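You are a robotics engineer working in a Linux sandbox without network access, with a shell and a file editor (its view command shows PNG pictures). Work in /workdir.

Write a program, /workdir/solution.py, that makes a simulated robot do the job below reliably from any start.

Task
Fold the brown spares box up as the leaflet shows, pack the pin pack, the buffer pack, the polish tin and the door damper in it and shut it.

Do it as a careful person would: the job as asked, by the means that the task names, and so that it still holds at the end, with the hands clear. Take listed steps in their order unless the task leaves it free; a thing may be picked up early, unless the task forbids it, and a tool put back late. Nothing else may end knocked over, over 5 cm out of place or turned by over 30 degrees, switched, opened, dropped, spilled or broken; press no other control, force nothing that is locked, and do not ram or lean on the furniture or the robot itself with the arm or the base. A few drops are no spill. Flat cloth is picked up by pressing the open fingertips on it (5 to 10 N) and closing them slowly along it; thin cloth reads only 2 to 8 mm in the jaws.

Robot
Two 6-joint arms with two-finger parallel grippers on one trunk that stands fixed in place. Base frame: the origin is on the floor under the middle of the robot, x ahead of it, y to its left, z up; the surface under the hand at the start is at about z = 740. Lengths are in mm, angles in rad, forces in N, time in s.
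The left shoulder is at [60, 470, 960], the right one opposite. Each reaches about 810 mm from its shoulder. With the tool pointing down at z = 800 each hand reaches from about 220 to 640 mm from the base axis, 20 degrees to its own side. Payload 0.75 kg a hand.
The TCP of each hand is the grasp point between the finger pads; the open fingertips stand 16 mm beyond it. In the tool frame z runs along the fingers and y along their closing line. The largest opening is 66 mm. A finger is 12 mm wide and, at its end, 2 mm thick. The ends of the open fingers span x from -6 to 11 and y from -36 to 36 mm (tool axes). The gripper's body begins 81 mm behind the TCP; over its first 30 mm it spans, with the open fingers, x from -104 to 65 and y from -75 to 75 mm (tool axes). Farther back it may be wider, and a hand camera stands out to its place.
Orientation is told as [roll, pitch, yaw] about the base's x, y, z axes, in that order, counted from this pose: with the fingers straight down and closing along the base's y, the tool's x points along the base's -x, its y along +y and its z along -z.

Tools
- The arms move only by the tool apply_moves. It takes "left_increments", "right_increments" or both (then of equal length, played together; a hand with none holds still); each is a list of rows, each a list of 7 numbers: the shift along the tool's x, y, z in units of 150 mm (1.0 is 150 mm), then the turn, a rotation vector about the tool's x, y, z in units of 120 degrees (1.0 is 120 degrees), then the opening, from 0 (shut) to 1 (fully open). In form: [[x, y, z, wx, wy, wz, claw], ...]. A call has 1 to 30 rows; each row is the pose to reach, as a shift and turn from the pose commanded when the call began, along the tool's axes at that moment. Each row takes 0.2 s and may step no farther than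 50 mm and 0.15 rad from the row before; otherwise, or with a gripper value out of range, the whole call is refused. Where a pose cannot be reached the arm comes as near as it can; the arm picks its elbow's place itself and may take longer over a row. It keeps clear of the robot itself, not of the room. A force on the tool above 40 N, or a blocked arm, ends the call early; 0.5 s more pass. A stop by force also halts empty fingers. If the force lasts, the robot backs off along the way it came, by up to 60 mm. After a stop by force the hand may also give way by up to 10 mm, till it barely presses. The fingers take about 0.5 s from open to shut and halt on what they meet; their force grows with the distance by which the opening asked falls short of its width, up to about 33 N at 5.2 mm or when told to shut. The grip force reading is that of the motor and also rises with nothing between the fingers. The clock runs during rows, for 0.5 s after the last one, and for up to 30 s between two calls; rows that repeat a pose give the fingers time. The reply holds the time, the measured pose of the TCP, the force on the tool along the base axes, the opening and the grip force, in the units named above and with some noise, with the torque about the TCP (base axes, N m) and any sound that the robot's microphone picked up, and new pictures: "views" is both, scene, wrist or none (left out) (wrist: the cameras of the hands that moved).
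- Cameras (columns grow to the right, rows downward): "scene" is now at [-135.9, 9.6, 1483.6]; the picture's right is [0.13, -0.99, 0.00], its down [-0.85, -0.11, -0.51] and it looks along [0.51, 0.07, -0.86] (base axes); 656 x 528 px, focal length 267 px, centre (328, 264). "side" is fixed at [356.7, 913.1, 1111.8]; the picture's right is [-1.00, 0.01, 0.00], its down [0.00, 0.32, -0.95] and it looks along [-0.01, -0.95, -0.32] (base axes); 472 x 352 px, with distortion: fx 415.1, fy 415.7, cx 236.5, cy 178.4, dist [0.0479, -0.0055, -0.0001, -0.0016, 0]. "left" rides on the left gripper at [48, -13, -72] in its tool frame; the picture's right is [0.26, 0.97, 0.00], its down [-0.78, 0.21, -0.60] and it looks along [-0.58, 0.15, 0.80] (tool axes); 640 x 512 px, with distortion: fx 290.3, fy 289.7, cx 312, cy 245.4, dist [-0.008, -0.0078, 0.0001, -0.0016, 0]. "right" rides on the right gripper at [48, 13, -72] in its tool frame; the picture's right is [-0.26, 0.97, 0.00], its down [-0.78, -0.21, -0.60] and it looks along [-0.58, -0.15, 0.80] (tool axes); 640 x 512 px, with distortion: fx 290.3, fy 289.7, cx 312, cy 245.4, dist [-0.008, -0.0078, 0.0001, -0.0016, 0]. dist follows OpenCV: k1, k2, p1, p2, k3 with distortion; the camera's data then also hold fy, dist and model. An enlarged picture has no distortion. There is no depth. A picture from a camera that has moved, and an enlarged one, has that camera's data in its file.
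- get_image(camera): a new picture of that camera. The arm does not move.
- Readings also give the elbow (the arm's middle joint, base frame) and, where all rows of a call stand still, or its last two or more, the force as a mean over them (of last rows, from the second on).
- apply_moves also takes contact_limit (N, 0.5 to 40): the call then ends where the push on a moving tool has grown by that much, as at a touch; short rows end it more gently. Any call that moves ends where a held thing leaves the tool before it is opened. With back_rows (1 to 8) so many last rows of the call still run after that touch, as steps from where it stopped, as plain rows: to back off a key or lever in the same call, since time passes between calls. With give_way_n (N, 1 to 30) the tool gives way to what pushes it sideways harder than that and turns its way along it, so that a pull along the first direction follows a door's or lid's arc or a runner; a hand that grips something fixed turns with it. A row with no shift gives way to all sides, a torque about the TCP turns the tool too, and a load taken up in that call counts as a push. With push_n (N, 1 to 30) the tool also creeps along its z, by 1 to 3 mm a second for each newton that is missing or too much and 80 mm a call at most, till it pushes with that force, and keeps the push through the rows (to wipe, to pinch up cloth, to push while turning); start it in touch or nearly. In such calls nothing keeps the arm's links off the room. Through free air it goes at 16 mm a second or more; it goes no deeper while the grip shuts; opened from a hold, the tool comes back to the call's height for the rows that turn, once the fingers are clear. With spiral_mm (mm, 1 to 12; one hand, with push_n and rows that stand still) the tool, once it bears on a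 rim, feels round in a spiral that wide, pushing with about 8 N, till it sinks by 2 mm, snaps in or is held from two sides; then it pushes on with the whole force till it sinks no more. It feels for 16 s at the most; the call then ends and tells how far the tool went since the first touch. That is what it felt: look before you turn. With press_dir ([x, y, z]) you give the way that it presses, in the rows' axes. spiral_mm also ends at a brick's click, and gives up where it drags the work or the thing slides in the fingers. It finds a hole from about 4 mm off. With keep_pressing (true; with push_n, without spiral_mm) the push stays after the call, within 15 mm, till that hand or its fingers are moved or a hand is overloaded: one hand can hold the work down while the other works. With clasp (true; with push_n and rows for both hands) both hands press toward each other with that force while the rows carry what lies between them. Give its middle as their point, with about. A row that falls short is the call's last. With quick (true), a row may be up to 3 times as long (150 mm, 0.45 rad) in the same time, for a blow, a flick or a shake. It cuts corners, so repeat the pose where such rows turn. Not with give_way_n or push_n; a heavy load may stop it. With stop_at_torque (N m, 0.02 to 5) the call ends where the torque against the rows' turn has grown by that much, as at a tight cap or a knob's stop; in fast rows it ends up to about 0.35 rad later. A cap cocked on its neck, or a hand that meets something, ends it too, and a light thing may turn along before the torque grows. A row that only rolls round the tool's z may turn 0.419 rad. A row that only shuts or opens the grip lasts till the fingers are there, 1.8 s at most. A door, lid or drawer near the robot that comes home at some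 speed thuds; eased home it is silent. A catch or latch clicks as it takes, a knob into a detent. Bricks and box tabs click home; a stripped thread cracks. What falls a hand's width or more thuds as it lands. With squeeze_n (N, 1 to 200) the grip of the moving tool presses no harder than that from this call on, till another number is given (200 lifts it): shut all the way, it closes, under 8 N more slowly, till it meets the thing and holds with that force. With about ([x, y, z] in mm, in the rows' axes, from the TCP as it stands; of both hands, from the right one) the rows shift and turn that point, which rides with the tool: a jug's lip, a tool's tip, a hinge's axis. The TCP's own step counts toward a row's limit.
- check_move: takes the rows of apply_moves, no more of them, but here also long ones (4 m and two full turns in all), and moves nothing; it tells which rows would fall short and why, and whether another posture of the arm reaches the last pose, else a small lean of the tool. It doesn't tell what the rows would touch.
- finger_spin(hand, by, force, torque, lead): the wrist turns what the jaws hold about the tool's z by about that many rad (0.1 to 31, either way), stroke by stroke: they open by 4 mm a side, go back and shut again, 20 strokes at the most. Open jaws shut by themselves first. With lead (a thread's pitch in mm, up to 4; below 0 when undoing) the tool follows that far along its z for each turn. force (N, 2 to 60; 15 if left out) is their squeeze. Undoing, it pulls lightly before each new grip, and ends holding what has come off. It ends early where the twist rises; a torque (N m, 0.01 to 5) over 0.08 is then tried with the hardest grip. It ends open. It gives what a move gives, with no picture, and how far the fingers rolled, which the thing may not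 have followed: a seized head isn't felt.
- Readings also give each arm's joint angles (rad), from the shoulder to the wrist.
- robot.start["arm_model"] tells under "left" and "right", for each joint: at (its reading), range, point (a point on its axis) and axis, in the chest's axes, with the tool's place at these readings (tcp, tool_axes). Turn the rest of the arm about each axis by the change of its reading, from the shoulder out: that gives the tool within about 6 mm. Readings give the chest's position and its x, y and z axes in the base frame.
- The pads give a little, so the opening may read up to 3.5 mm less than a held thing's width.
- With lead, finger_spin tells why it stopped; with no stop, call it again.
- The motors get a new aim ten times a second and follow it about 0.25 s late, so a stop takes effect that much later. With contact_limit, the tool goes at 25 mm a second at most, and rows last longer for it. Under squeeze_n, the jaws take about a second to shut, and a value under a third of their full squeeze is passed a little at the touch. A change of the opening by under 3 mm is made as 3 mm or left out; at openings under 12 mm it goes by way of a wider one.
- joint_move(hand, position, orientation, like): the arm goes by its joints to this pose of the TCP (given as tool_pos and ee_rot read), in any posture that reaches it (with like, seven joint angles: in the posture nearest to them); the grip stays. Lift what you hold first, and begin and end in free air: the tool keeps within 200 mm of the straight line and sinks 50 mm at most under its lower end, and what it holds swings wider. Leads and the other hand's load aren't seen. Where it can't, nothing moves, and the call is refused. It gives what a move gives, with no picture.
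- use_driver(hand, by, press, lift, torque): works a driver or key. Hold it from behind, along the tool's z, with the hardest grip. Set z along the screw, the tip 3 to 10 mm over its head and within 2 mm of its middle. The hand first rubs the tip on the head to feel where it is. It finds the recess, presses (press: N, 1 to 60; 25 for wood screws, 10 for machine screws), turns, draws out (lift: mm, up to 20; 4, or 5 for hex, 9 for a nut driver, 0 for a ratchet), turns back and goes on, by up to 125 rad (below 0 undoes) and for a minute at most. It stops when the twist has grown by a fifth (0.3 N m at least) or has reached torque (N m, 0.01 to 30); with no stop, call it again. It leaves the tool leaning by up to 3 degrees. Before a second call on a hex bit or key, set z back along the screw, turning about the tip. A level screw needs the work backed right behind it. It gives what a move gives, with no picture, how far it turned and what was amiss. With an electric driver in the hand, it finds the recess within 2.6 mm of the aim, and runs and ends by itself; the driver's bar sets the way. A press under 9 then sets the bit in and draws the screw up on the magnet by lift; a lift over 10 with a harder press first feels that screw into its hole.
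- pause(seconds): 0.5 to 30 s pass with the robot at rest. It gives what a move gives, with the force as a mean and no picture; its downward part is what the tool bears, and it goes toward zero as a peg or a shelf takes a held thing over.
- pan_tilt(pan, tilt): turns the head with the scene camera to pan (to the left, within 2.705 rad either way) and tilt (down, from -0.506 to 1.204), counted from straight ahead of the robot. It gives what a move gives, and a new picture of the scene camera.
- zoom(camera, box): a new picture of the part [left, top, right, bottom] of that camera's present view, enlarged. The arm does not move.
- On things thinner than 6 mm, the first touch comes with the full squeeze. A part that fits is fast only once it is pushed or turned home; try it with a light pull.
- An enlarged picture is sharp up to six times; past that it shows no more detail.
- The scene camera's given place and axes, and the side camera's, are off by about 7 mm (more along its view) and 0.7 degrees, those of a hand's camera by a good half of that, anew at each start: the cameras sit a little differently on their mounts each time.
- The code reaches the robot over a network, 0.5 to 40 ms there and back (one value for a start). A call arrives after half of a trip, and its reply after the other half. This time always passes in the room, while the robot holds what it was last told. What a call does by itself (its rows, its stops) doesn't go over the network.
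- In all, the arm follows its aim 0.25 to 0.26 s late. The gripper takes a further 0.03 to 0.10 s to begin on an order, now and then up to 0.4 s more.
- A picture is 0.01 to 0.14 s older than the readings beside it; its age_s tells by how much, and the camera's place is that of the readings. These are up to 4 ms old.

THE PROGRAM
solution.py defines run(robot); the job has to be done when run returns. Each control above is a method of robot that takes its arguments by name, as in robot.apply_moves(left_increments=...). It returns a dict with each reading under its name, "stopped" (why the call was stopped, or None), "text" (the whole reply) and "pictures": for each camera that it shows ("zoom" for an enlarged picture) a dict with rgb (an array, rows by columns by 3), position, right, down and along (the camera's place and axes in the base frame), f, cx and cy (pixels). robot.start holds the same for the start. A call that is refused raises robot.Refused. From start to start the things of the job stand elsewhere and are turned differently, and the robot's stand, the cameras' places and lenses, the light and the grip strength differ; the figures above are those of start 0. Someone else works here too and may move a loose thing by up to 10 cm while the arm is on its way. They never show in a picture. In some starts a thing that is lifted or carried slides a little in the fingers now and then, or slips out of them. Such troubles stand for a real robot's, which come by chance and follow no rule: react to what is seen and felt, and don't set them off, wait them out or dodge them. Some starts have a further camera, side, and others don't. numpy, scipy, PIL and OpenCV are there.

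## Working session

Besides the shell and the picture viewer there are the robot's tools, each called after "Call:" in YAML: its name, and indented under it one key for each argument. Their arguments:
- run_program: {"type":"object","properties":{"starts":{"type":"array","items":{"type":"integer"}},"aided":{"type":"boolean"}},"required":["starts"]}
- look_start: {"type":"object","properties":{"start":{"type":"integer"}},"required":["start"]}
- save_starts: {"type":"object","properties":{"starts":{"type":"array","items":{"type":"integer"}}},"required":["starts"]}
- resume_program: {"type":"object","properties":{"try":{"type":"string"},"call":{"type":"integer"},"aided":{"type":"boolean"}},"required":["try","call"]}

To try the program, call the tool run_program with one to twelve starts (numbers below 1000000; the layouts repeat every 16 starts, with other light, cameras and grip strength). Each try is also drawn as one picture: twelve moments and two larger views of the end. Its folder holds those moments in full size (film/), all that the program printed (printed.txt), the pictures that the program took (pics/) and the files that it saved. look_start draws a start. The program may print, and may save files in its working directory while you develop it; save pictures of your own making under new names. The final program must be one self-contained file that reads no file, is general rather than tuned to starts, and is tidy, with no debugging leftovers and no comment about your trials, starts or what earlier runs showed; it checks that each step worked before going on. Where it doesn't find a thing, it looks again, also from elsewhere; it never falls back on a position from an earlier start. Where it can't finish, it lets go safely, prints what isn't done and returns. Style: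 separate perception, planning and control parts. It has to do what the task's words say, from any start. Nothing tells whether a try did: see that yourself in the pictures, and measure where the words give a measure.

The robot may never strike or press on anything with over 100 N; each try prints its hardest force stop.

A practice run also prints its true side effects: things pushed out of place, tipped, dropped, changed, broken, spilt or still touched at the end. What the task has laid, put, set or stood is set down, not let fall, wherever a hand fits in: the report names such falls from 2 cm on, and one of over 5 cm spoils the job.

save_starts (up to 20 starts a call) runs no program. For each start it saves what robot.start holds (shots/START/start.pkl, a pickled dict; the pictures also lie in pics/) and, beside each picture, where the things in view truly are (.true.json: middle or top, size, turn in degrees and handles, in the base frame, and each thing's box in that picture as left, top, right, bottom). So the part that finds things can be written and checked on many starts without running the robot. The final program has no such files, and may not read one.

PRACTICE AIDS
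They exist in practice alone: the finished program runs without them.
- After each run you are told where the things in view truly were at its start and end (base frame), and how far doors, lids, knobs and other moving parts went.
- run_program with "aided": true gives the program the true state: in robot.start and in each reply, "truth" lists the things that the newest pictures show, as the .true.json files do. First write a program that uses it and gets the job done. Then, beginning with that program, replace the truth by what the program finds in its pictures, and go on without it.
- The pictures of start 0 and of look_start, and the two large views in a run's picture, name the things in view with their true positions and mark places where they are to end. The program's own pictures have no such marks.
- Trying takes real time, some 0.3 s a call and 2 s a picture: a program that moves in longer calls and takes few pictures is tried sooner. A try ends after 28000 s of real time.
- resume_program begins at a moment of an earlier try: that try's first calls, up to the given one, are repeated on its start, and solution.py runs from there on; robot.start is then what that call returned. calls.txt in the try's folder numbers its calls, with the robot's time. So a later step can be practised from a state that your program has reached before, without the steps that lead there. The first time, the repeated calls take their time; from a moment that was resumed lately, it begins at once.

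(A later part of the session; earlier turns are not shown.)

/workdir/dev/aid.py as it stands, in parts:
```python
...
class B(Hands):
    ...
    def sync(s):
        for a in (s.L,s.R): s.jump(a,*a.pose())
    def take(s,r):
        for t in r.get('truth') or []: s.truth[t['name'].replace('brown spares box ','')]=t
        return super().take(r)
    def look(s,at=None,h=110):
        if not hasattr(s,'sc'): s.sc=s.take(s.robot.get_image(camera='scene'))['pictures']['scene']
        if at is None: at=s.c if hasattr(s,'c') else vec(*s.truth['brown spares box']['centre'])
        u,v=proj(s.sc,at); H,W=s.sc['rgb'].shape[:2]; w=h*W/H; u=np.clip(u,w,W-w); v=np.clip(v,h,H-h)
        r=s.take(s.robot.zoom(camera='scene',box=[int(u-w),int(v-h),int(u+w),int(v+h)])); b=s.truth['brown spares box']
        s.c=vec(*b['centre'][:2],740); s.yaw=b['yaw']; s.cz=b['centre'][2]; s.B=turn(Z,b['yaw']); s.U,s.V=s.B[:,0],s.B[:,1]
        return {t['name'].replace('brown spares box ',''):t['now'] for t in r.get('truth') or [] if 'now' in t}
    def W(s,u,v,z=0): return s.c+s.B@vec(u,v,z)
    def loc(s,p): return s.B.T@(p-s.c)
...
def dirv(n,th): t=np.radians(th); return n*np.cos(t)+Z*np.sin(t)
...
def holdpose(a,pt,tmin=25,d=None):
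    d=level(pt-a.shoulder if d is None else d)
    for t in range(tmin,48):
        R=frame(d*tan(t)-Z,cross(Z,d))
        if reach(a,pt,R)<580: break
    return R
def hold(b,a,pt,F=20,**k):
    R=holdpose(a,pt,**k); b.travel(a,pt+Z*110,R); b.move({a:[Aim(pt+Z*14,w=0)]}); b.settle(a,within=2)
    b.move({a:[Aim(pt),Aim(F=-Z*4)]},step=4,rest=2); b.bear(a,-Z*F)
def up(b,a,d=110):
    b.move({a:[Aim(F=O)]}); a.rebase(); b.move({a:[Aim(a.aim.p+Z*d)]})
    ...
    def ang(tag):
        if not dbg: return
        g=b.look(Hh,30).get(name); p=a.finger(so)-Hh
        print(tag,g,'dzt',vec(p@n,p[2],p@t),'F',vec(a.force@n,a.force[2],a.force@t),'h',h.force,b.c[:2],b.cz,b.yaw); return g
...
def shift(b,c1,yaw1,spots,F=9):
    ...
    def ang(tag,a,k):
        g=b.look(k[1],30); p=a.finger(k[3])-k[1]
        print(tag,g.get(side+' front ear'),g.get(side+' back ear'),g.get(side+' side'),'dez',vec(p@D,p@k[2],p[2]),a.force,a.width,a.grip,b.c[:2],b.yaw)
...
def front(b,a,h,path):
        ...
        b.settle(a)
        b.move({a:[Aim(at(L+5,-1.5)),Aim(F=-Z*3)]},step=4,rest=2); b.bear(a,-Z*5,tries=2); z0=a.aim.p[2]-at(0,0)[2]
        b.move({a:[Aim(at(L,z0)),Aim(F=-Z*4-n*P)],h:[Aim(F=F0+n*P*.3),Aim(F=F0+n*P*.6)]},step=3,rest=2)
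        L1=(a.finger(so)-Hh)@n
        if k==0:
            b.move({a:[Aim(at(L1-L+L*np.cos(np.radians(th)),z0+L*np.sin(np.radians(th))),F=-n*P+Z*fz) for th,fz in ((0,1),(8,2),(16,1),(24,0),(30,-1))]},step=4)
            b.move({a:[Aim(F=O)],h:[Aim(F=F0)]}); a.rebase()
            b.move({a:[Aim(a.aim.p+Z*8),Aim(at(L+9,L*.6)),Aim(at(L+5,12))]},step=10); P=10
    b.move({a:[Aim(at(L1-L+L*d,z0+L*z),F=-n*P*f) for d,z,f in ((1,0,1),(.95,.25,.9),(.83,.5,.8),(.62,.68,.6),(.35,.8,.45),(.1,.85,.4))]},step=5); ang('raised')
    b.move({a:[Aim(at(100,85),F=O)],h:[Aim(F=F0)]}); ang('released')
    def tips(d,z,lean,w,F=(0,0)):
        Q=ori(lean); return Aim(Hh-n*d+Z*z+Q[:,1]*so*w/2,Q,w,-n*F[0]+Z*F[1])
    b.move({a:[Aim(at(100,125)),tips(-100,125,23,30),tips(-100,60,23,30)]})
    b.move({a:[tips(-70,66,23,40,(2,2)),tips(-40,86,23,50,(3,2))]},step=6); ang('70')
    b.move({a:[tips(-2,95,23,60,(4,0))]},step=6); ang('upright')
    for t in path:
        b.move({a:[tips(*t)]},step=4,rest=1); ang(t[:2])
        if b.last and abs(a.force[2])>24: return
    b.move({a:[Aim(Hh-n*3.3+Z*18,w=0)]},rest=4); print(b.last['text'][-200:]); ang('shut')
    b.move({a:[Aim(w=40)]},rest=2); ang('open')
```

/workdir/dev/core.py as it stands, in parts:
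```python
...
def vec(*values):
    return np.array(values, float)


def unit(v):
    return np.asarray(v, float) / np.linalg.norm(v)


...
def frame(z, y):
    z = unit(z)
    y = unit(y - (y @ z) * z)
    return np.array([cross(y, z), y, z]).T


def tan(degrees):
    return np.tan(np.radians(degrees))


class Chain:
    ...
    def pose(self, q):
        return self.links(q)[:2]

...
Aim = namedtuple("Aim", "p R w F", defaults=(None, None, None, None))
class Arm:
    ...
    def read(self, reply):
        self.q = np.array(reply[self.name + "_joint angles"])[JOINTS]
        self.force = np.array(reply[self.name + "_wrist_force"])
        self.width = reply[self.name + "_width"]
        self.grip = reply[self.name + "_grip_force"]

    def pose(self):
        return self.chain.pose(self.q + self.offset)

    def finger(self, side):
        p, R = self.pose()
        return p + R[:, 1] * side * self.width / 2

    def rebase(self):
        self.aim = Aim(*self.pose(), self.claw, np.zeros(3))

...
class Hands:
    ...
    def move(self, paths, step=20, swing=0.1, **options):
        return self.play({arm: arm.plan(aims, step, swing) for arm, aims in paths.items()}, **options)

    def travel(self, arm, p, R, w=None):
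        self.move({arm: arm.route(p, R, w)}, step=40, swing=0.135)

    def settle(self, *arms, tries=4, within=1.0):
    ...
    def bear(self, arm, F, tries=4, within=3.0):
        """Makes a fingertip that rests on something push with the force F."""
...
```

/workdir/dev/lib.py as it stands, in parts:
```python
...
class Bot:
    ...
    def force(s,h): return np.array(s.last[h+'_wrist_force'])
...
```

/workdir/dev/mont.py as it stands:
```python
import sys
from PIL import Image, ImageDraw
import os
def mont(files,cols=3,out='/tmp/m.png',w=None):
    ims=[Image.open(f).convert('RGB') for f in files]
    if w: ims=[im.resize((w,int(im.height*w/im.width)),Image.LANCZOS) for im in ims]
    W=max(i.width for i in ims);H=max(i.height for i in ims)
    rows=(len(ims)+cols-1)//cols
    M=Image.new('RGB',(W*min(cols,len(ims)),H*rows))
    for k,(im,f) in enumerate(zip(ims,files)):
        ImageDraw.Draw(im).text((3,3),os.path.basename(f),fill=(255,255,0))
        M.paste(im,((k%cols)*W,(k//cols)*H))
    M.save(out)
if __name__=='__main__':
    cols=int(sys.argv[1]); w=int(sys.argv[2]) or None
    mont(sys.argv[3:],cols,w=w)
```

```bash
cd /workdir
python3 - <<'E'
s=open('dev/aid.py').read()
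i=s.index("    b.move({a:[tips(-70,66")
s=s[:i]+'''    b.move({a:[tips(-70,66,23,40,(2,2)),tips(-40,88,23,50,(3,2)),tips(-2,98,23,60,(4,0))]},step=6); ang('upright')
    for t in path:
        b.move({a:[tips(*t)]},step=4,rest=1); ang(t[:2])
        if b.last and abs(a.force[2])>24: return
    b.settle(a); ang('low')
    for sq,f in ((15,0),(22,0),(200,0),(200,8),(200,14)):
        b.move({a:[Aim(Hh-n*6+Z*5,w=0,F=n*f)]},rest=6,squeeze_n=sq); print([k for k in b.last['text'].split('\\n') if 'sound' in k or 'click' in k or 'heard' in k]); ang('shut %d %d'%(sq,f))
        if a.width<11: break
    b.move({a:[Aim(w=40,F=O)]},rest=2); ang('open')
'''
s=s.replace("; ang('raised')","").replace("; ang('released')","")
open('dev/aid.py','w').write(s)
E
cat > solution.py <<'E'
import sys; sys.path.insert(0,'/workdir/dev')
from aid import *
def run(robot):
    b=B(robot); b.sync(); b.look()
    hold(b,b.R,b.W(0,52,1.3),F=18,d=b.V*-1,tmin=42)
    path=((16,95,23,60,(5,-2)),(30,86,23,60,(4,-4)),(38,74,20,66,(2,-5)),(40,62,16,66,(0,-6)),(40,50,12,66,(-2,-7)),(38,39,8,56,(-3,-7)),(34,29,4,46,(-4,-6)),(28,19,0,36,(-3,-3)),(26,12,0,34,(0,0)),(26,5,0,34,(0,0)))
    try: front(b,b.L,b.R,path)
    except Blocked: pass
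    up(b,b.L)
    b.travel(b.L,vec(380,200,900),frame(-Z,Y))
    up(b,b.R); b.travel(b.R,vec(380,-300,900),frame(-Z,X)); print(b.look(h=45))
E
```

```text
(no output)
```

Call:
resume_program:
  try: "031_start11"
  call: 230
  aided: true

```text
start 11: the program ran to its end; ended at 396 s after 76 calls; force stops 0; side effects: none; picture: runs/033_start11/film.png
truly, at the start (base frame, mm): brown spares box middle [359.0, 10.0, 741.0], turned 178.0 degrees; pin pack middle [294.0, 256.0, 750.0], turned 78.0 degrees; brown spares box inside top [359.0, 9.0, 743.0], turned 178.0 degrees; buffer pack middle [474.0, 258.0, 749.0], turned 151.0 degrees; polish tin middle [575.0, 207.0, 749.0], turned -77.0 degrees; door damper middle [378.0, 284.0, 748.0], turned -62.0 degrees; brown spares box back wall middle [356.0, -97.0, 741.0], turned to -0.0 degrees (shut 90.0, open 0.0); brown spares box right side middle [237.0, 14.0, 741.0], turned to 0.0 degrees (shut 90.0, open 0.0); brown spares box front wall middle [362.0, 118.0, 741.0], turned to -0.0 degrees (shut 90.0, open 0.0); brown spares box left side middle [481.0, 7.0, 741.0], turned to 0.0 degrees (shut 90.0, open 0.0); brown spares box right back ear middle [234.0, -93.0, 741.0], turned to 0.0 degrees (shut 90.0, open 0.0); brown spares box wall top middle [363.0, 146.0, 741.0], turned to -0.0 degrees (shut 90.0, open 0.0); brown spares box left back ear middle [478.0, -100.0, 741.0], turned to 0.0 degrees (shut 90.0, open 0.0); brown spares box right front ear middle [240.0, 121.0, 741.0], turned to -0.0 degrees (shut 90.0, open 0.0); brown spares box left front ear middle [484.0, 114.0, 741.0], turned to -0.0 degrees (shut 90.0, open 0.0); brown spares box inner wall middle [363.0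, 175.0, 741.0], turned to -0.0 degrees (shut 90.0, open 0.0)
truly, at the end (base frame, mm): brown spares box middle [407.0, -65.0, 742.0], turned 179.0 degrees; pin pack middle [294.0, 256.0, 750.0], turned 78.0 degrees; brown spares box inside top [407.0, -67.0, 743.0], turned 179.0 degrees; buffer pack middle [474.0, 258.0, 749.0], turned 151.0 degrees; polish tin middle [575.0, 207.0, 749.0], turned -77.0 degrees; door damper middle [378.0, 284.0, 748.0], turned -62.0 degrees; brown spares box lid middle [404.0, -274.0, 741.0], turned to -0.0 degrees (shut 90.0, open 0.0); brown spares box lid flap middle [403.0, -372.0, 742.0], turned to 0.0 degrees (shut 90.0, open 0.0); brown spares box right lid wing middle [293.0, -276.0, 742.0], turned to 0.1 degrees (shut 90.0, open 0.0); brown spares box back wall middle [406.0, -172.0, 741.0], turned to -0.0 degrees (shut 90.0, open 0.0); brown spares box left lid wing middle [516.0, -279.0, 742.0], turned to 0.0 degrees (shut 90.0, open 0.0); brown spares box right back ear middle [338.0, -139.0, 768.0], turned to 95.2 degrees (shut 90.0, open 0.0); brown spares box wall top middle [409.0, 14.0, 793.0], turned to 78.0 degrees (shut 90.0, open 0.0); brown spares box left back ear middle [475.0, -142.0, 768.0], turned to 93.7 degrees (shut 90.0, open 0.0); brown spares box front wall middle [409.0, 17.0, 767.0], turned to 89.6 degrees (shut 90.0, open 0.0); brown spares box right front ear middle [341.0, 15.0, 768.0], turned to 89.6 degrees (shut 90.0, open 0.0)
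truly, parts that move: brown spares box back wall turns from 90 (shut) to 0 (open) degrees: -0 at the start, -0 to 0.2 on the way, -0 at the end; brown spares box right side turns from 90 (shut) to 0 (open) degrees: 0 at the start, 0 to 90 on the way, 88.6 at the end; brown spares box front wall turns from 90 (shut) to 0 (open) degrees: -0 at the start, -0 to 92.7 on the way, 89.6 at the end; brown spares box left side turns from 90 (shut) to 0 (open) degrees: 0 at the start, 0 to 91 on the way, 88.6 at the end; brown spares box right back ear turns from 90 (shut) to 0 (open) degrees: 0 at the start, 0 to 95.3 on the way, 95.2 at the end; brown spares box wall top turns from 90 (shut) to 0 (open) degrees: -0 at the start, -0.1 to 97.4 on the way, 78 at the end; brown spares box left back ear turns from 90 (shut) to 0 (open) degrees: 0 at the start, 0 to 93.9 on the way, 93.7 at the end; brown spares box right front ear turns from 90 (shut) to 0 (open) degrees: -0 at the start, -0 to 113 on the way, 89.6 at the end
upright 88 8 4 89 89 77 83 o -55 74 i 1 98 F 4 1 0 -65.0 741.0
(16, 95) 92 16 10 99 107 77 83 o -38 70 i 17 93 F 7 2 0 -65.0 741.0
(30, 86) 93 33 13 102 113 77 82 o -24 60 i 32 84 F 6 4 1 -65.0 741.0
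(38, 74) 92 55 13 106 104 80 83 o -21 48 i 40 70 F 3 5 1 -65.0 741.0
(40, 62) 91 60 25 108 102 83 84 o -20 41 i 43 59 F 2 8 3 -65.0 741.0
(40, 50) 86 90 28 92 89 91 90 o -28 26 i 36 39 F 2 6 1 -65.0 741.0
(38, 39) 88 97 39 90 90 90 90 o -23 19 i 33 26 F 4 6 1 -65.0 741.0
(34, 29) 89 97 52 90 90 90 90 o -18 14 i 28 17 F 4 4 1 -65.0 741.0
(28, 19) 89 97 58 90 90 90 90 o -11 13 i 25 13 F 5 4 1 -65.0 741.0
(26, 12) 89 97 60 90 90 90 90 o -8 9 i 26 9 F 4 3 1 -65.0 741.0
(26, 5) 89 97 60 90 90 90 90 o -7 3 i 26 3 F -4 12 0 -65.0 741.0
low 89 96 62 90 90 90 90 o -9 3 i 25 3 F -2 7 1 -65.0 741.0
[]
shut 15 0 89 89 74 90 90 90 90 o -3 4 i 20 4 F -11 0 14 -64.0 742.0
[]
shut 22 0 89 77 92 90 90 90 90 o -3 4 i 15 4 F 5 3 16 -64.0 741.0
[]
shut 200 0 90 72 108 90 90 88 88 o -3 3 i 6 3 F 2 8 26 -65.0 741.0
open 90 76 103 90 90 88 88 o -13 7 i 27 7 F -2 -1 0 -65.0 741.0
{'lid': -0.0, 'lid flap': 0.0, 'right lid wing': 0.1, 'back wall': -0.0, 'left lid wing': 0.0, 'right back ear': 95.2, 'wall top': 78.0, 'left back ear': 93.7, 'front wall': 89.6, 'right front ear': 89.6}
```

```bash
cd /workdir
tail -3 runs/033_start11/calls.txt; ls runs/033_start11/pics | tail -4; python3 dev/mont.py 2 800 $(ls runs/033_start11/pics/*zoom.png | tail -1) runs/033_start11/film/11_*.png
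```

```text
304 395.5 s apply_moves
305 396.4 s apply_moves
306 396.4 s zoom
341_zoom.json
341_zoom.png
350_zoom.json
350_zoom.png
```

View /tmp/m.png

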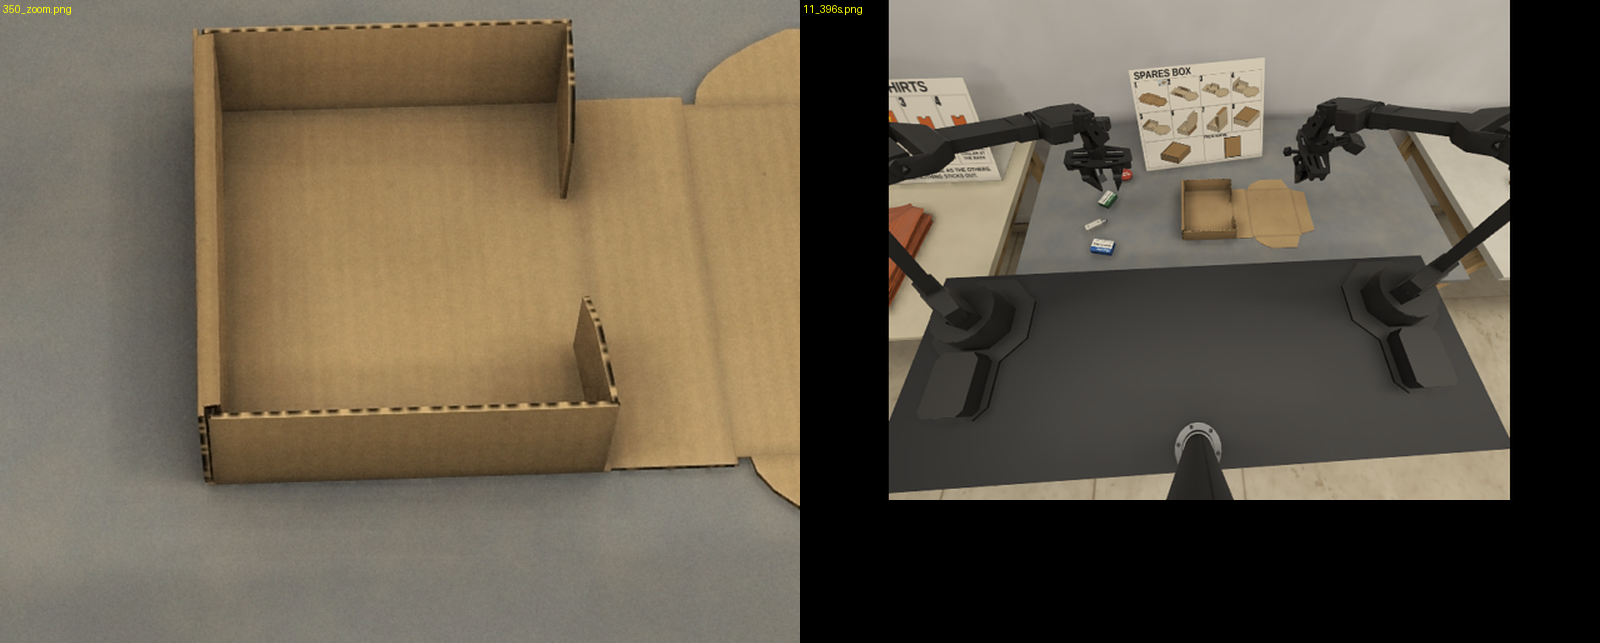

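```bash
cd /workdir; ls runs/002_start0/pics runs/003_start0/pics | head -50; python3 -c "
from PIL import Image; import glob
for f in sorted(glob.glob('runs/00[23]_start0/pics/*zoom.png')): print(f, Image.open(f).size)"
```

```text
runs/002_start0/pics:
000_left.json
000_left.png
000_right.json
000_right.png
000_scene.json
000_scene.png
000_side.json
000_side.png
003_scene.json
003_scene.png
004_zoom.json
004_zoom.png
005_zoom.json
005_zoom.png
006_zoom.json
006_zoom.png
007_zoom.json
007_zoom.png
008_zoom.json
008_zoom.png
009_zoom.json
009_zoom.png

runs/003_start0/pics:
000_left.json
000_left.png
000_right.json
000_right.png
000_scene.json
000_scene.png
000_side.json
000_side.png
003_side.json
003_side.png
004_zoom.json
004_zoom.png
007_zoom.json
007_zoom.png
008_left.json
008_left.png
009_zoom.json
009_zoom.png
011_zoom.json
011_zoom.png
012_scene.json
012_scene.png
013_zoom.json
013_zoom.png
014_zoom.json
runs/002_start0/pics/004_zoom.png (656, 528)
runs/002_start0/pics/005_zoom.png (656, 528)
runs/002_start0/pics/006_zoom.png (656, 528)
runs/002_start0/pics/007_zoom.png (656, 528)
runs/002_start0/pics/008_zoom.png (656, 528)
runs/002_start0/pics/009_zoom.png (656, 528)
runs/003_start0/pics/004_zoom.png (472, 351)
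runs/003_start0/pics/007_zoom.png (472, 351)
runs/003_start0/pics/009_zoom.png (472, 351)
runs/003_start0/pics/011_zoom.png (472, 351)
runs/003_start0/pics/013_zoom.png (656, 528)
runs/003_start0/pics/014_zoom.png (656, 528)
runs/003_start0/pics/015_zoom.png (656, 528)
runs/003_start0/pics/016_zoom.png (656, 528)
runs/003_start0/pics/017_zoom.png (656, 528)
```

```bash
cd /workdir; python3 dev/mont.py 3 520 runs/002_start0/pics/00[4-9]_zoom.png
```

```text
(no output)
```

View /tmp/m.png

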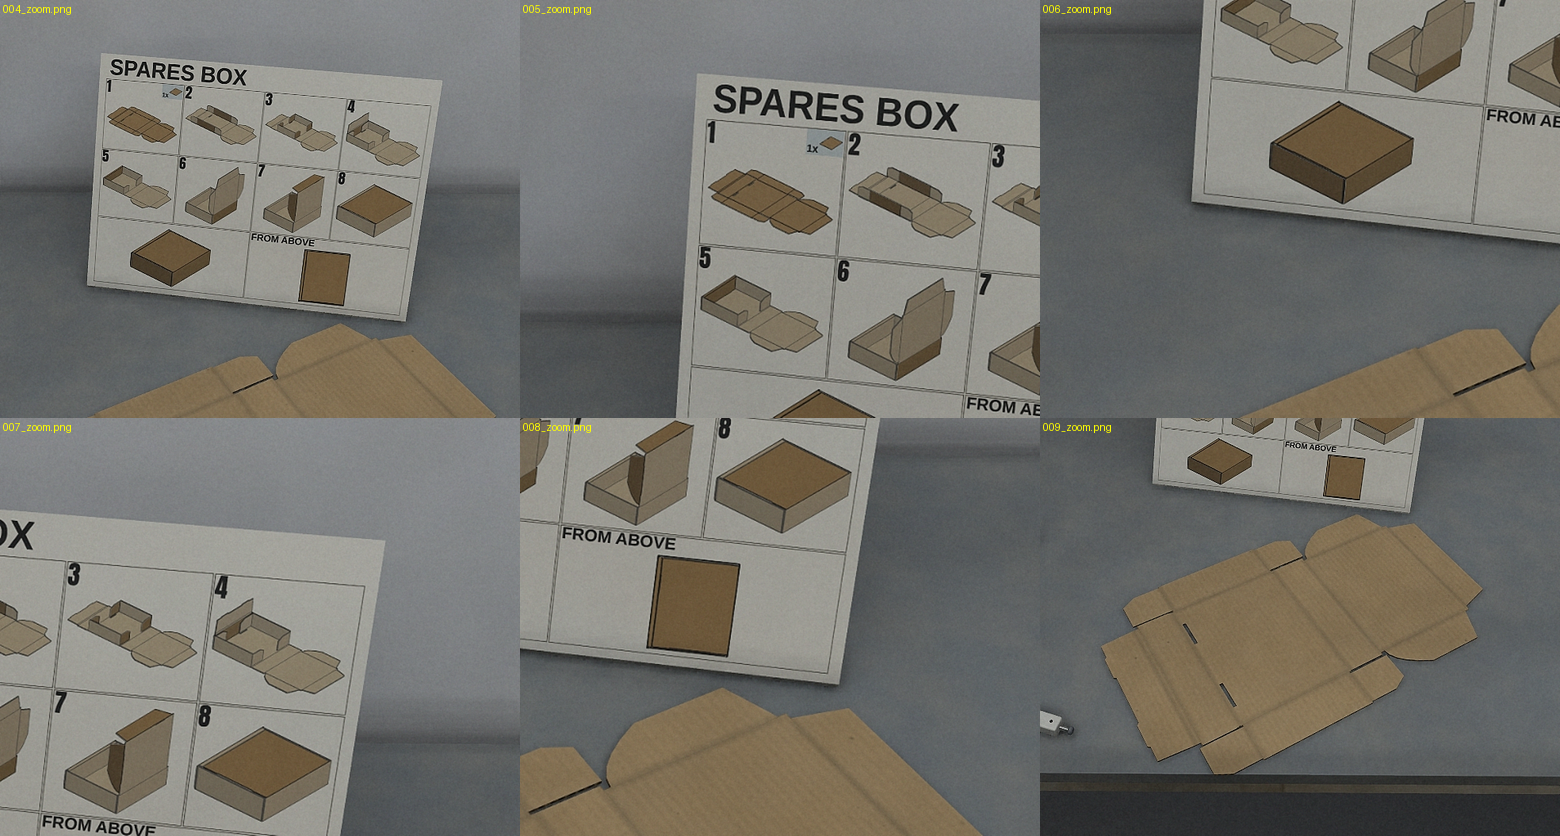

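```bash
cd /workdir
cat >> dev/aid.py <<'E'
def sounds(b):
    return [k for k in b.last['text'].split('\n') if not any(w in k for w in ('left_','right_','chest','head pan','time:','joints allow'))]
def show(b,tag,names,at,h=30,*more):
    g=b.look(at,h); print(tag,*[round(g.get(k,-99)) for k in names],'|',*more,'|',*b.c[:2].astype(int),b.cz,b.yaw); return g
def ri(*v): return ' '.join('%d'%round(x) for x in v)
def seat(b,a):
    R=holdpose(a,b.W(0,-77,53),tmin=5,d=b.V); pt=b.W(0,-77,54)
    b.travel(a,pt+Z*60,R); b.move({a:[Aim(pt+Z*10,w=0)]}); b.settle(a)
    b.move({a:[Aim(pt),Aim(F=-Z*4)]},step=4,rest=2)
    for f in (8,16,24):
        b.move({a:[Aim(F=-Z*f)]},rest=3); s=sounds(b); show(b,'seat %d'%f,('front wall','wall top','inner wall'),pt,22,ri(*b.loc(a.pose()[0])),ri(*a.force),s)
    up(b,a,40); show(b,'seated',('front wall','wall top','inner wall'),pt,22)
def back(b,a,h):
    n=b.V; Hh=b.W(0,81.6); L=246.4; P=8; y=n*np.sign(n@Y); so=np.sign(y@n); F0=h.aim.F
    def at(d,z,lean=12,F=O,w=66):
        R=frame(-Z-n*tan(lean),y); return Aim(Hh+n*d+Z*z-R[:,1]*so*w/2,R,w,F)
    def arc(r,th,lean,F=O): return at(r*np.cos(np.radians(th)),r*np.sin(np.radians(th)),lean,F)
    def ang(tag): p=a.finger(so)-Hh; show(b,tag,('back wall','lid','lid flap'),b.W(0,190,60),45,ri(p@n,p[2]),'F',ri(a.force@n,a.force[2]))
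    s=at(L+5,110); b.travel(a,s.p,s.R); b.move({a:[at(L+5,12)]}); b.settle(a)
    b.move({a:[at(L+5,-1.5),Aim(F=-Z*3)]},step=4,rest=2); b.bear(a,-Z*5,tries=2); z0=a.aim.p[2]-at(0,0).p[2]
    b.move({a:[at(L,z0),Aim(F=-Z*4-n*P)],h:[Aim(F=F0+n*P*.5)]},step=3,rest=2); L1=(a.finger(so)-Hh)@n
    b.move({a:[at(L1-L+L*np.cos(np.radians(th)),z0+L*np.sin(np.radians(th)),F=-dirv(n,th)*P+dirv(n,th+90)) for th in (0,4,8,14,20,26,32)]},step=6); ang('first')
    b.move({a:[Aim(F=O)],h:[Aim(F=F0)]}); a.rebase()
    b.move({a:[at(L+15,130),at(L+15,10,40)]}); ang('off'); b.settle(a,within=2)
    b.move({a:[at(L-15,5,40)]+[arc(r,th,l) for r,th,l in ((226,10,40),(222,25,40),(215,40,40))]},step=10); ang('40')
    b.move({a:[arc(r,th,l) for r,th,l in ((205,55,35),(195,70,30),(190,85,22),(190,96,20))]},step=12,rest=2); ang('up')
    b.move({a:[arc(r,th,l) for r,th,l in ((190,80,22),(195,65,30),(205,50,35),(215,38,40),(275,38,40))]}); ang('back')
E
cat > solution.py <<'E'
import sys; sys.path.insert(0,'/workdir/dev')
from aid import *
def run(robot):
    b=B(robot); b.sync(); b.look()
    seat(b,b.L); b.look()
    hold(b,b.L,b.W(0,5,1.3),F=16,tmin=15)
    try: back(b,b.R,b.L)
    except Blocked: pass
    b.travel(b.R,vec(380,-400,1000),frame(-Z,X)); up(b,b.L)
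    b.travel(b.L,vec(380,200,900),frame(-Z,Y)); print(b.look(h=55))
E
```

```text
(no output)
```

Call:
resume_program:
  try: "033_start11"
  call: 306
  aided: true

```text
start 11: the program ran to its end; ended at 466 s after 50 calls; force stops 0; side effects: none; picture: runs/034_start11/film.png
truly, at the start (base frame, mm): brown spares box middle [359.0, 10.0, 741.0], turned 178.0 degrees; pin pack middle [294.0, 256.0, 750.0], turned 78.0 degrees; brown spares box inside top [359.0, 9.0, 743.0], turned 178.0 degrees; buffer pack middle [474.0, 258.0, 749.0], turned 151.0 degrees; polish tin middle [575.0, 207.0, 749.0], turned -77.0 degrees; door damper middle [378.0, 284.0, 748.0], turned -62.0 degrees; brown spares box back wall middle [356.0, -97.0, 741.0], turned to -0.0 degrees (shut 90.0, open 0.0); brown spares box right side middle [237.0, 14.0, 741.0], turned to 0.0 degrees (shut 90.0, open 0.0); brown spares box front wall middle [362.0, 118.0, 741.0], turned to -0.0 degrees (shut 90.0, open 0.0); brown spares box left side middle [481.0, 7.0, 741.0], turned to 0.0 degrees (shut 90.0, open 0.0); brown spares box right back ear middle [234.0, -93.0, 741.0], turned to 0.0 degrees (shut 90.0, open 0.0); brown spares box wall top middle [363.0, 146.0, 741.0], turned to -0.0 degrees (shut 90.0, open 0.0); brown spares box left back ear middle [478.0, -100.0, 741.0], turned to 0.0 degrees (shut 90.0, open 0.0); brown spares box right front ear middle [240.0, 121.0, 741.0], turned to -0.0 degrees (shut 90.0, open 0.0); brown spares box left front ear middle [484.0, 114.0, 741.0], turned to -0.0 degrees (shut 90.0, open 0.0); brown spares box inner wall middle [363.0, 175.0, 741.0], turned to -0.0 degrees (shut 90.0, open 0.0)
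truly, at the end (base frame, mm): brown spares box middle [410.0, -69.0, 741.0], turned 179.0 degrees; pin pack middle [294.0, 256.0, 750.0], turned 78.0 degrees; brown spares box inside top [410.0, -71.0, 743.0], turned 179.0 degrees; buffer pack middle [474.0, 258.0, 749.0], turned 151.0 degrees; polish tin middle [575.0, 207.0, 749.0], turned -77.0 degrees; door damper middle [378.0, 284.0, 748.0], turned -62.0 degrees; brown spares box lid flap middle [405.0, -326.0, 878.0], turned to 1.4 degrees (shut 90.0, open 0.0); brown spares box wall top middle [411.0, 10.0, 793.0], turned to 84.6 degrees (shut 90.0, open 0.0); brown spares box front wall middle [411.0, 13.0, 767.0], turned to 89.5 degrees (shut 90.0, open 0.0); brown spares box right front ear middle [343.0, 11.0, 768.0], turned to 89.6 degrees (shut 90.0, open 0.0); brown spares box inner wall middle [411.0, 6.0, 768.0], turned to 94.5 degrees (shut 90.0, open 0.0); brown spares box lid middle [406.0, -255.0, 812.0], turned to 21.6 degrees (shut 90.0, open 0.0); brown spares box left front ear middle [479.0, 8.0, 768.0], turned to 89.6 degrees (shut 90.0, open 0.0); brown spares box right lid wing middle [295.0, -255.0, 814.0], turned to 0.1 degrees (shut 90.0, open 0.0); brown spares box left lid wing middle [518.0, -259.0, 814.0], turned to 0.0 degrees (shut 90.0, open 0.0); brown spares box right side middle [313.0, -67.0, 767.0], turned to 89.0 degrees (shut 90.0, open 0.0)
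truly, parts that move: brown spares box back wall turns from 90 (shut) to 0 (open) degrees: -0 at the start, -0 to 56.9 on the way, 20.9 at the end; brown spares box right side turns from 90 (shut) to 0 (open) degrees: 0 at the start, 0 to 90 on the way, 89 at the end; brown spares box front wall turns from 90 (shut) to 0 (open) degrees: -0 at the start, -0 to 92.7 on the way, 89.5 at the end; brown spares box left side turns from 90 (shut) to 0 (open) degrees: 0 at the start, 0 to 91 on the way, 89 at the end; brown spares box right back ear turns from 90 (shut) to 0 (open) degrees: 0 at the start, 0 to 95.3 on the way, 95.2 at the end; brown spares box wall top turns from 90 (shut) to 0 (open) degrees: -0 at the start, -0.1 to 97.4 on the way, 84.6 at the end; brown spares box left back ear turns from 90 (shut) to 0 (open) degrees: 0 at the start, 0 to 93.9 on the way, 93.7 at the end; brown spares box right front ear turns from 90 (shut) to 0 (open) degrees: -0 at the start, -0 to 113 on the way, 89.6 at the end
seat 8 90 84 96 | 0 -75 55 1 1 19 [] | 407 -65 741.0 179.0
seat 16 90 84 95 | 0 -75 55 -4 6 24 [] | 407 -65 741.0 179.0
seat 24 90 85 95 | 0 -76 55 -3 3 38 [] | 407 -65 742.0 179.0
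seated 90 85 94 | | 407 -65 741.0 179.0
first 0 -99 -99 | 205 126 F 0 -3 | 409 -69 741.0 179.0
off -99 -99 1 | 261 8 F -1 2 | 409 -69 741.0 179.0
40 21 -99 2 | 167 135 F 1 -3 | 410 -69 741.0 179.0
up 57 -99 2 | -15 187 F 11 0 | 410 -69 741.0 179.0
back 21 -99 2 | 216 165 F -1 -3 | 410 -69 741.0 179.0
{'lid flap': 1.4, 'wall top': 84.6, 'front wall': 89.5, 'right front ear': 89.6, 'inner wall': 94.5, 'lid': 21.6, 'left front ear': 89.6, 'right lid wing': 0.1, 'left lid wing': 0.0, 'right side': 89.0}
```

```bash
cd /workdir
python3 - <<'E'
s=open('dev/aid.py').read()
i=s.index("    for f in (8,16,24):"); j=s.index("def back(")
s=s[:i]+"    b.bear(a,-Z*16); print(list(b.last.keys())); up(b,a,40)\n"+s[j:]
s=s.replace("for th in (0,4,8,14,20,26,32)]},step=6); ang('first')","for th in (0,4,8,14,21)]},step=6)")
i=s.index("    b.move({a:[at(L+15,130)")
s=s[:i]+'''    b.move({a:[at(L+15,90),at(L+15,8,40)]}); ang('off'); b.settle(a,within=2)
    def carry(th,depth): e=L*dirv(X,th)-depth*dirv(X,47); return at(e[0],e[2],40)
    b.move({a:[at(L-10,4,40)]+[carry(th,d) for th,d in ((10,52),(20,50),(33,47),(47,44))]},step=10); ang('47')
    b.move({a:[arc(r,th,l) for r,th,l in ((205,58,35),(209,70,30),(213,85,22),(217,100,20))]},step=12,rest=2); ang('up')
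    b.move({a:[arc(r,th,l) for r,th,l in ((213,80,22),(209,65,30),(205,50,35),(215,38,40),(275,38,40))]}); ang('back')
def tongs(b,a,kind,su=0):
    if kind=='wing': n=b.U*su; rho=150; y=n*np.sign(n@X); name=('right' if su>0 else 'left')+' lid wing'; H0=b.W(92.3*su,81.6); lean0=20
    else: n=b.V; rho=188; y=n*np.sign(n@Y); name='lid flap'; H0=b.W(0,81.6+16); lean0=12
    so=np.sign(y@n); L=42.7
    H=lambda beta: H0+rho*dirv(b.V,beta)
    def pair(I,O_,beta=0,F=(0,0)):
        I,O_=(n*p[0]+Z*p[1] for p in (I,O_)); e=unit(O_-I); R=frame(n*e[2]-Z*(e@n),e*so)
        return Aim(H(beta)+(I+O_)/2,R,np.linalg.norm(O_-I),-n*F[0]-Z*F[1])
    def edge(ia,phi,depth,beta=0,F=(0,0),gap=0):
        D=vec(L*np.cos(np.radians(phi))-ia,L*np.sin(np.radians(phi))-1.35); r=np.linalg.norm(D); dl=np.arcsin(depth/r); t=np.arctan2(D[1],D[0])-dl
        w=min(66,r*np.cos(dl)-depth*.05+1.35*np.sin(np.radians(phi))+gap)
        return pair((ia,1.35),(ia+w*np.cos(t),1.35+w*np.sin(t)),beta,F)
    def ang(tag):
        o,i=(a.finger(k)-H(0) for k in (so,-so)); show(b,tag,(name,'lid','back wall'),b.W(su*100,190,20),36,'i',ri(i@n,i[2]),'o',ri(o@n,o[2]),'F',ri(a.force@n,a.force[2],a.grip))
    d0=58.7*np.sin(np.radians(lean0)); b0=13 if kind=='wing' else 8
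    s=edge(-16,0,d0,75,gap=20); b.travel(a,s.p+Z*60,s.R,66)
    b.move({a:[edge(-16,0,d0,be,gap=20) for be in (75,60,45,30,b0)]},step=15); b.settle(a,within=2); ang('down')
    b.move({a:[edge(-16,0,d0,b0,(3,1),-1)]},rest=2)
    b.move({a:[edge(-16,ph,20,b0*(1-ph/40),(3,2),-1) for ph in (10,20,30,40)]},step=3); ang('40')
    b.move({a:[edge(-16,ph,d,0,(2,7),-1) for ph,d in ((40,20),(55,20),(70,22),(85,26),(100,30),(112,33))]},step=3); ang('112')
    if kind=='wing':
        b.move({a:[edge(-16,90,28,0,(0,2)),edge(-30,70,28,0,(0,2),2),edge(-48,70,32,0,(0,2))]},step=5); ang('slid')
        b.move({a:[edge(-48,ph,d,0,(0,8)) for ph,d in ((70,32),(90,25),(110,16))]+[pair((-48,1.35),(-17,25),0,(0,8))]},step=3); ang('125')
        b.move({a:[pair((-54,8),(-25,18),0,(0,5)),pair((-56,6),(-30,7),0,(0,8))]},step=3,rest=2); ang('flat')
    b.take(b.robot.pause(seconds=5))
    ia=-48 if kind=='wing' else -16
    if kind=='wing': b.move({a:[pair((-52,6),(-17,27))]},step=6)
    b.move({a:[pair((ia,3),(ia+66,6),be) for be in (0,15,30,45,60,75)]},step=15); b.move({a:[Aim(a.aim.p+Z*50)]}); ang('end')
'''
open('dev/aid.py','w').write(s)
E
cat > solution.py <<'E'
import sys; sys.path.insert(0,'/workdir/dev')
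from aid import *
def run(robot):
    b=B(robot); b.sync(); b.look()
    seat(b,b.L); b.look()
    hold(b,b.L,b.W(0,5,1.3),F=16,tmin=15); b.look()
    back(b,b.R,b.L)
    up(b,b.L,30); hold(b,b.L,b.W(0,45,1.3),F=18,tmin=15); b.look()
    try: tongs(b,b.R,'wing',1)
    except Blocked: pass
    b.travel(b.R,vec(380,-400,1000),frame(-Z,X)); up(b,b.L)
    b.travel(b.L,vec(380,200,900),frame(-Z,Y)); print(b.look(h=55))
E
```

```text
(no output)
```

Call:
resume_program:
  try: "033_start11"
  call: 306
  aided: true

```text
start 11: the program ran to its end; ended at 510 s after 71 calls; force stops 0; side effects: none; picture: runs/035_start11/film.png
truly, at the start (base frame, mm): brown spares box middle [359.0, 10.0, 741.0], turned 178.0 degrees; pin pack middle [294.0, 256.0, 750.0], turned 78.0 degrees; brown spares box inside top [359.0, 9.0, 743.0], turned 178.0 degrees; buffer pack middle [474.0, 258.0, 749.0], turned 151.0 degrees; polish tin middle [575.0, 207.0, 749.0], turned -77.0 degrees; door damper middle [378.0, 284.0, 748.0], turned -62.0 degrees; brown spares box back wall middle [356.0, -97.0, 741.0], turned to -0.0 degrees (shut 90.0, open 0.0); brown spares box right side middle [237.0, 14.0, 741.0], turned to 0.0 degrees (shut 90.0, open 0.0); brown spares box front wall middle [362.0, 118.0, 741.0], turned to -0.0 degrees (shut 90.0, open 0.0); brown spares box left side middle [481.0, 7.0, 741.0], turned to 0.0 degrees (shut 90.0, open 0.0); brown spares box right back ear middle [234.0, -93.0, 741.0], turned to 0.0 degrees (shut 90.0, open 0.0); brown spares box wall top middle [363.0, 146.0, 741.0], turned to -0.0 degrees (shut 90.0, open 0.0); brown spares box left back ear middle [478.0, -100.0, 741.0], turned to 0.0 degrees (shut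 90.0, open 0.0); brown spares box right front ear middle [240.0, 121.0, 741.0], turned to -0.0 degrees (shut 90.0, open 0.0); brown spares box left front ear middle [484.0, 114.0, 741.0], turned to -0.0 degrees (shut 90.0, open 0.0); brown spares box inner wall middle [363.0, 175.0, 741.0], turned to -0.0 degrees (shut 90.0, open 0.0)
truly, at the end (base frame, mm): brown spares box middle [413.0, -74.0, 742.0], turned 179.0 degrees; pin pack middle [294.0, 256.0, 750.0], turned 78.0 degrees; brown spares box inside top [413.0, -75.0, 743.0], turned 179.0 degrees; buffer pack middle [474.0, 258.0, 749.0], turned 151.0 degrees; polish tin middle [575.0, 207.0, 749.0], turned -77.0 degrees; door damper middle [378.0, 284.0, 748.0], turned -62.0 degrees; brown spares box wall top middle [414.0, 5.0, 793.0], turned to 84.6 degrees (shut 90.0, open 0.0); brown spares box front wall middle [414.0, 8.0, 767.0], turned to 89.5 degrees (shut 90.0, open 0.0); brown spares box right front ear middle [347.0, 6.0, 768.0], turned to 89.6 degrees (shut 90.0, open 0.0); brown spares box inner wall middle [414.0, 1.0, 768.0], turned to 94.5 degrees (shut 90.0, open 0.0); brown spares box lid flap middle [408.0, -380.0, 742.0], turned to 0.8 degrees (shut 90.0, open 0.0); brown spares box right side middle [316.0, -72.0, 767.0], turned to 88.9 degrees (shut 90.0, open 0.0); brown spares box lid middle [410.0, -283.0, 741.0], turned to -0.0 degrees (shut 90.0, open 0.0); brown spares box left side middle [510.0, -75.0, 767.0], turned to 88.9 degrees (shut 90.0, open 0.0); brown spares box right lid wing middle [298.0, -284.0, 742.0], turned to 0.1 degrees (shut 90.0, open 0.0); brown spares box left lid wing middle [521.0, -288.0, 742.0], turned to 0.0 degrees (shut 90.0, open 0.0)
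truly, parts that move: brown spares box back wall turns from 90 (shut) to 0 (open) degrees: -0 at the start, -0 to 9.7 on the way, 0 at the end; brown spares box right side turns from 90 (shut) to 0 (open) degrees: 0 at the start, 0 to 88.9 on the way, 88.9 at the end; brown spares box front wall turns from 90 (shut) to 0 (open) degrees: -0 at the start, -0 to 90.5 on the way, 89.5 at the end; brown spares box left side turns from 90 (shut) to 0 (open) degrees: 0 at the start, 0 to 88.9 on the way, 88.9 at the end; brown spares box right back ear turns from 90 (shut) to 0 (open) degrees: 0 at the start, 0 to 95.2 on the way, 95.2 at the end; brown spares box wall top turns from 90 (shut) to 0 (open) degrees: -0 at the start, -0 to 84.6 on the way, 84.6 at the end; brown spares box left back ear turns from 90 (shut) to 0 (open) degrees: 0 at the start, 0 to 93.7 on the way, 93.7 at the end; brown spares box right front ear turns from 90 (shut) to 0 (open) degrees: -0 at the start, -0 to 89.6 on the way, 89.6 at the end
['stopped', 'text', 'time', 'left_tool_pos', 'left_ee_rot', 'left_wrist_force', 'left_mean force', 'left_moment', 'left_width', 'left_grip_force', 'left_joint angles', 'left_elbow', 'right_tool_pos', 'right_ee_rot', 'right_wrist_force', 'right_mean force', 'right_moment', 'right_width', 'right_grip_force', 'right_joint angles', 'right_elbow', "left joints allow a turn about the tool's z of", 'chest position', 'chest axes', 'head pan, tilt', 'truth', 'pictures']
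off 0 0 1 | 262 8 F -1 0 | 409 -68 741.0 179.0
47 0 0 1 | 140 146 F 0 -3 | 409 -68 741.0 179.0
up 0 0 -99 | -38 214 F 4 -2 | 409 -68 741.0 179.0
back 0 0 1 | 215 168 F 0 -3 | 409 -68 741.0 179.0
down 0 0 0 | i 4 30 o 67 12 F 2 1 0 | 413 -73 741.0 179.0
40 0 -99 0 | i 25 41 o 72 58 F 4 1 0 | 413 -73 741.0 179.0
112 0 -99 0 | i 23 41 o 36 54 F -2 0 0 | 413 -73 741.0 179.0
slid 0 -99 0 | i -5 33 o 57 55 F -3 -3 0 | 413 -73 741.0 179.0
125 0 -99 0 | i 0 28 o 24 58 F 3 2 0 | 413 -73 741.0 179.0
flat 0 -99 0 | i -10 33 o 15 40 F -5 -2 0 | 413 -73 741.0 179.0
end 0 0 0 | i -57 196 o 6 215 F 1 -2 0 | 413 -73 741.0 179.0
{'wall top': 84.6, 'front wall': 89.5, 'right front ear': 89.6, 'inner wall': 94.5, 'lid flap': 0.8, 'right side': 88.9, 'lid': -0.0, 'left side': 88.9, 'right lid wing': 0.1, 'left lid wing': 0.0}
```

```bash
cd /workdir; python3 - <<'E'
s=open('dev/aid.py').read()
s=s.replace("L=246.4; P=8;","L=246.4; P=14;")
s=s.replace("F=-dirv(n,th)*P+dirv(n,th+90)) for th in (0,4,8,14,21)]","F=-dirv(n,th)*P+dirv(n,th+90)*2) for th in (0,4,8,14,20)]")
s=s.replace(" print(list(b.last.keys()));","")
s=s.replace("""        return super().take(r)""","""        odd=[k for k in r.get('text','').split('\\n') if k and not k.startswith(('left_','right_','chest','head pan','time:','left joints','right joints','truth','pictures'))]
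        if odd and s.verbose: print('>>',[k[:260] for k in odd[:3]])
        return super().take(r)
    verbose=True""")
s=s.replace("s=edge(-16,0,d0,75,gap=20); b.travel(a,s.p+Z*60,s.R,66)","s=edge(-16,0,d0,62,gap=20); b.travel(a,s.p+Z*130+b.V*120,s.R,66); b.move({a:[Aim(s.p+Z*130+b.V*20),Aim(s.p+Z*30)]},step=30)")
s=s.replace("for be in (75,60,45,30,b0)]","for be in (62,45,30,b0)]").replace("for be in (0,15,30,45,60,75)]","for be in (0,15,30,45,62)]")
open('dev/aid.py','w').write(s)
E
cat runs/035_start11/calls.txt | sed -n '306,380p' | tr '\n' ';'; python3 dev/mont.py 3 520 runs/035_start11/film/{09,10,11}*.png
```

```text
306 396.4 s zoom;307 397.1 s joint_move;308 397.9 s joint_move;309 397.9 s get_image;310 397.9 s zoom;311 400.8 s apply_moves;312 401.9 s apply_moves;313 402.6 s apply_moves;314 403.4 s apply_moves;315 404.1 s apply_moves;316 404.8 s apply_moves;317 406.7 s apply_moves;318 407.8 s apply_moves;319 409.1 s apply_moves;320 410.2 s apply_moves;321 410.2 s zoom;322 412.1 s apply_moves;323 413.6 s apply_moves;324 414.3 s apply_moves;325 416.4 s apply_moves;326 416.4 s zoom;327 421.0 s apply_moves;328 422.5 s apply_moves;329 423.3 s apply_moves;330 425.2 s apply_moves;331 427.1 s apply_moves;332 431.2 s apply_moves;333 432.1 s apply_moves;334 434.2 s apply_moves;335 434.2 s zoom;336 439.8 s apply_moves;337 439.8 s zoom;338 444.5 s apply_moves;339 444.5 s zoom;340 448.9 s apply_moves;341 448.9 s zoom;342 450.2 s apply_moves;343 451.3 s apply_moves;344 452.4 s apply_moves;345 454.2 s apply_moves;346 456.1 s apply_moves;347 457.2 s apply_moves;348 458.3 s apply_moves;349 458.3 s zoom;350 464.1 s apply_moves;351 468.0 s apply_moves;352 468.9 s apply_moves;353 469.6 s apply_moves;354 470.4 s apply_moves;355 471.2 s apply_moves;356 471.2 s zoom;357 473.7 s apply_moves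;358 475.8 s apply_moves;359 475.8 s zoom;360 479.1 s apply_moves;361 479.1 s zoom;362 481.3 s apply_moves;363 481.3 s zoom;364 484.1 s apply_moves;365 484.1 s zoom;366 486.6 s apply_moves;367 486.6 s zoom;368 492.1 s pause;369 494.0 s apply_moves;370 498.9 s apply_moves;371 500.6 s apply_moves;372 500.6 s zoom;373 503.4 s apply_moves;374 504.7 s apply_moves;375 506.6 s apply_moves;376 509.5 s apply_moves;377 509.5 s zoom;
```

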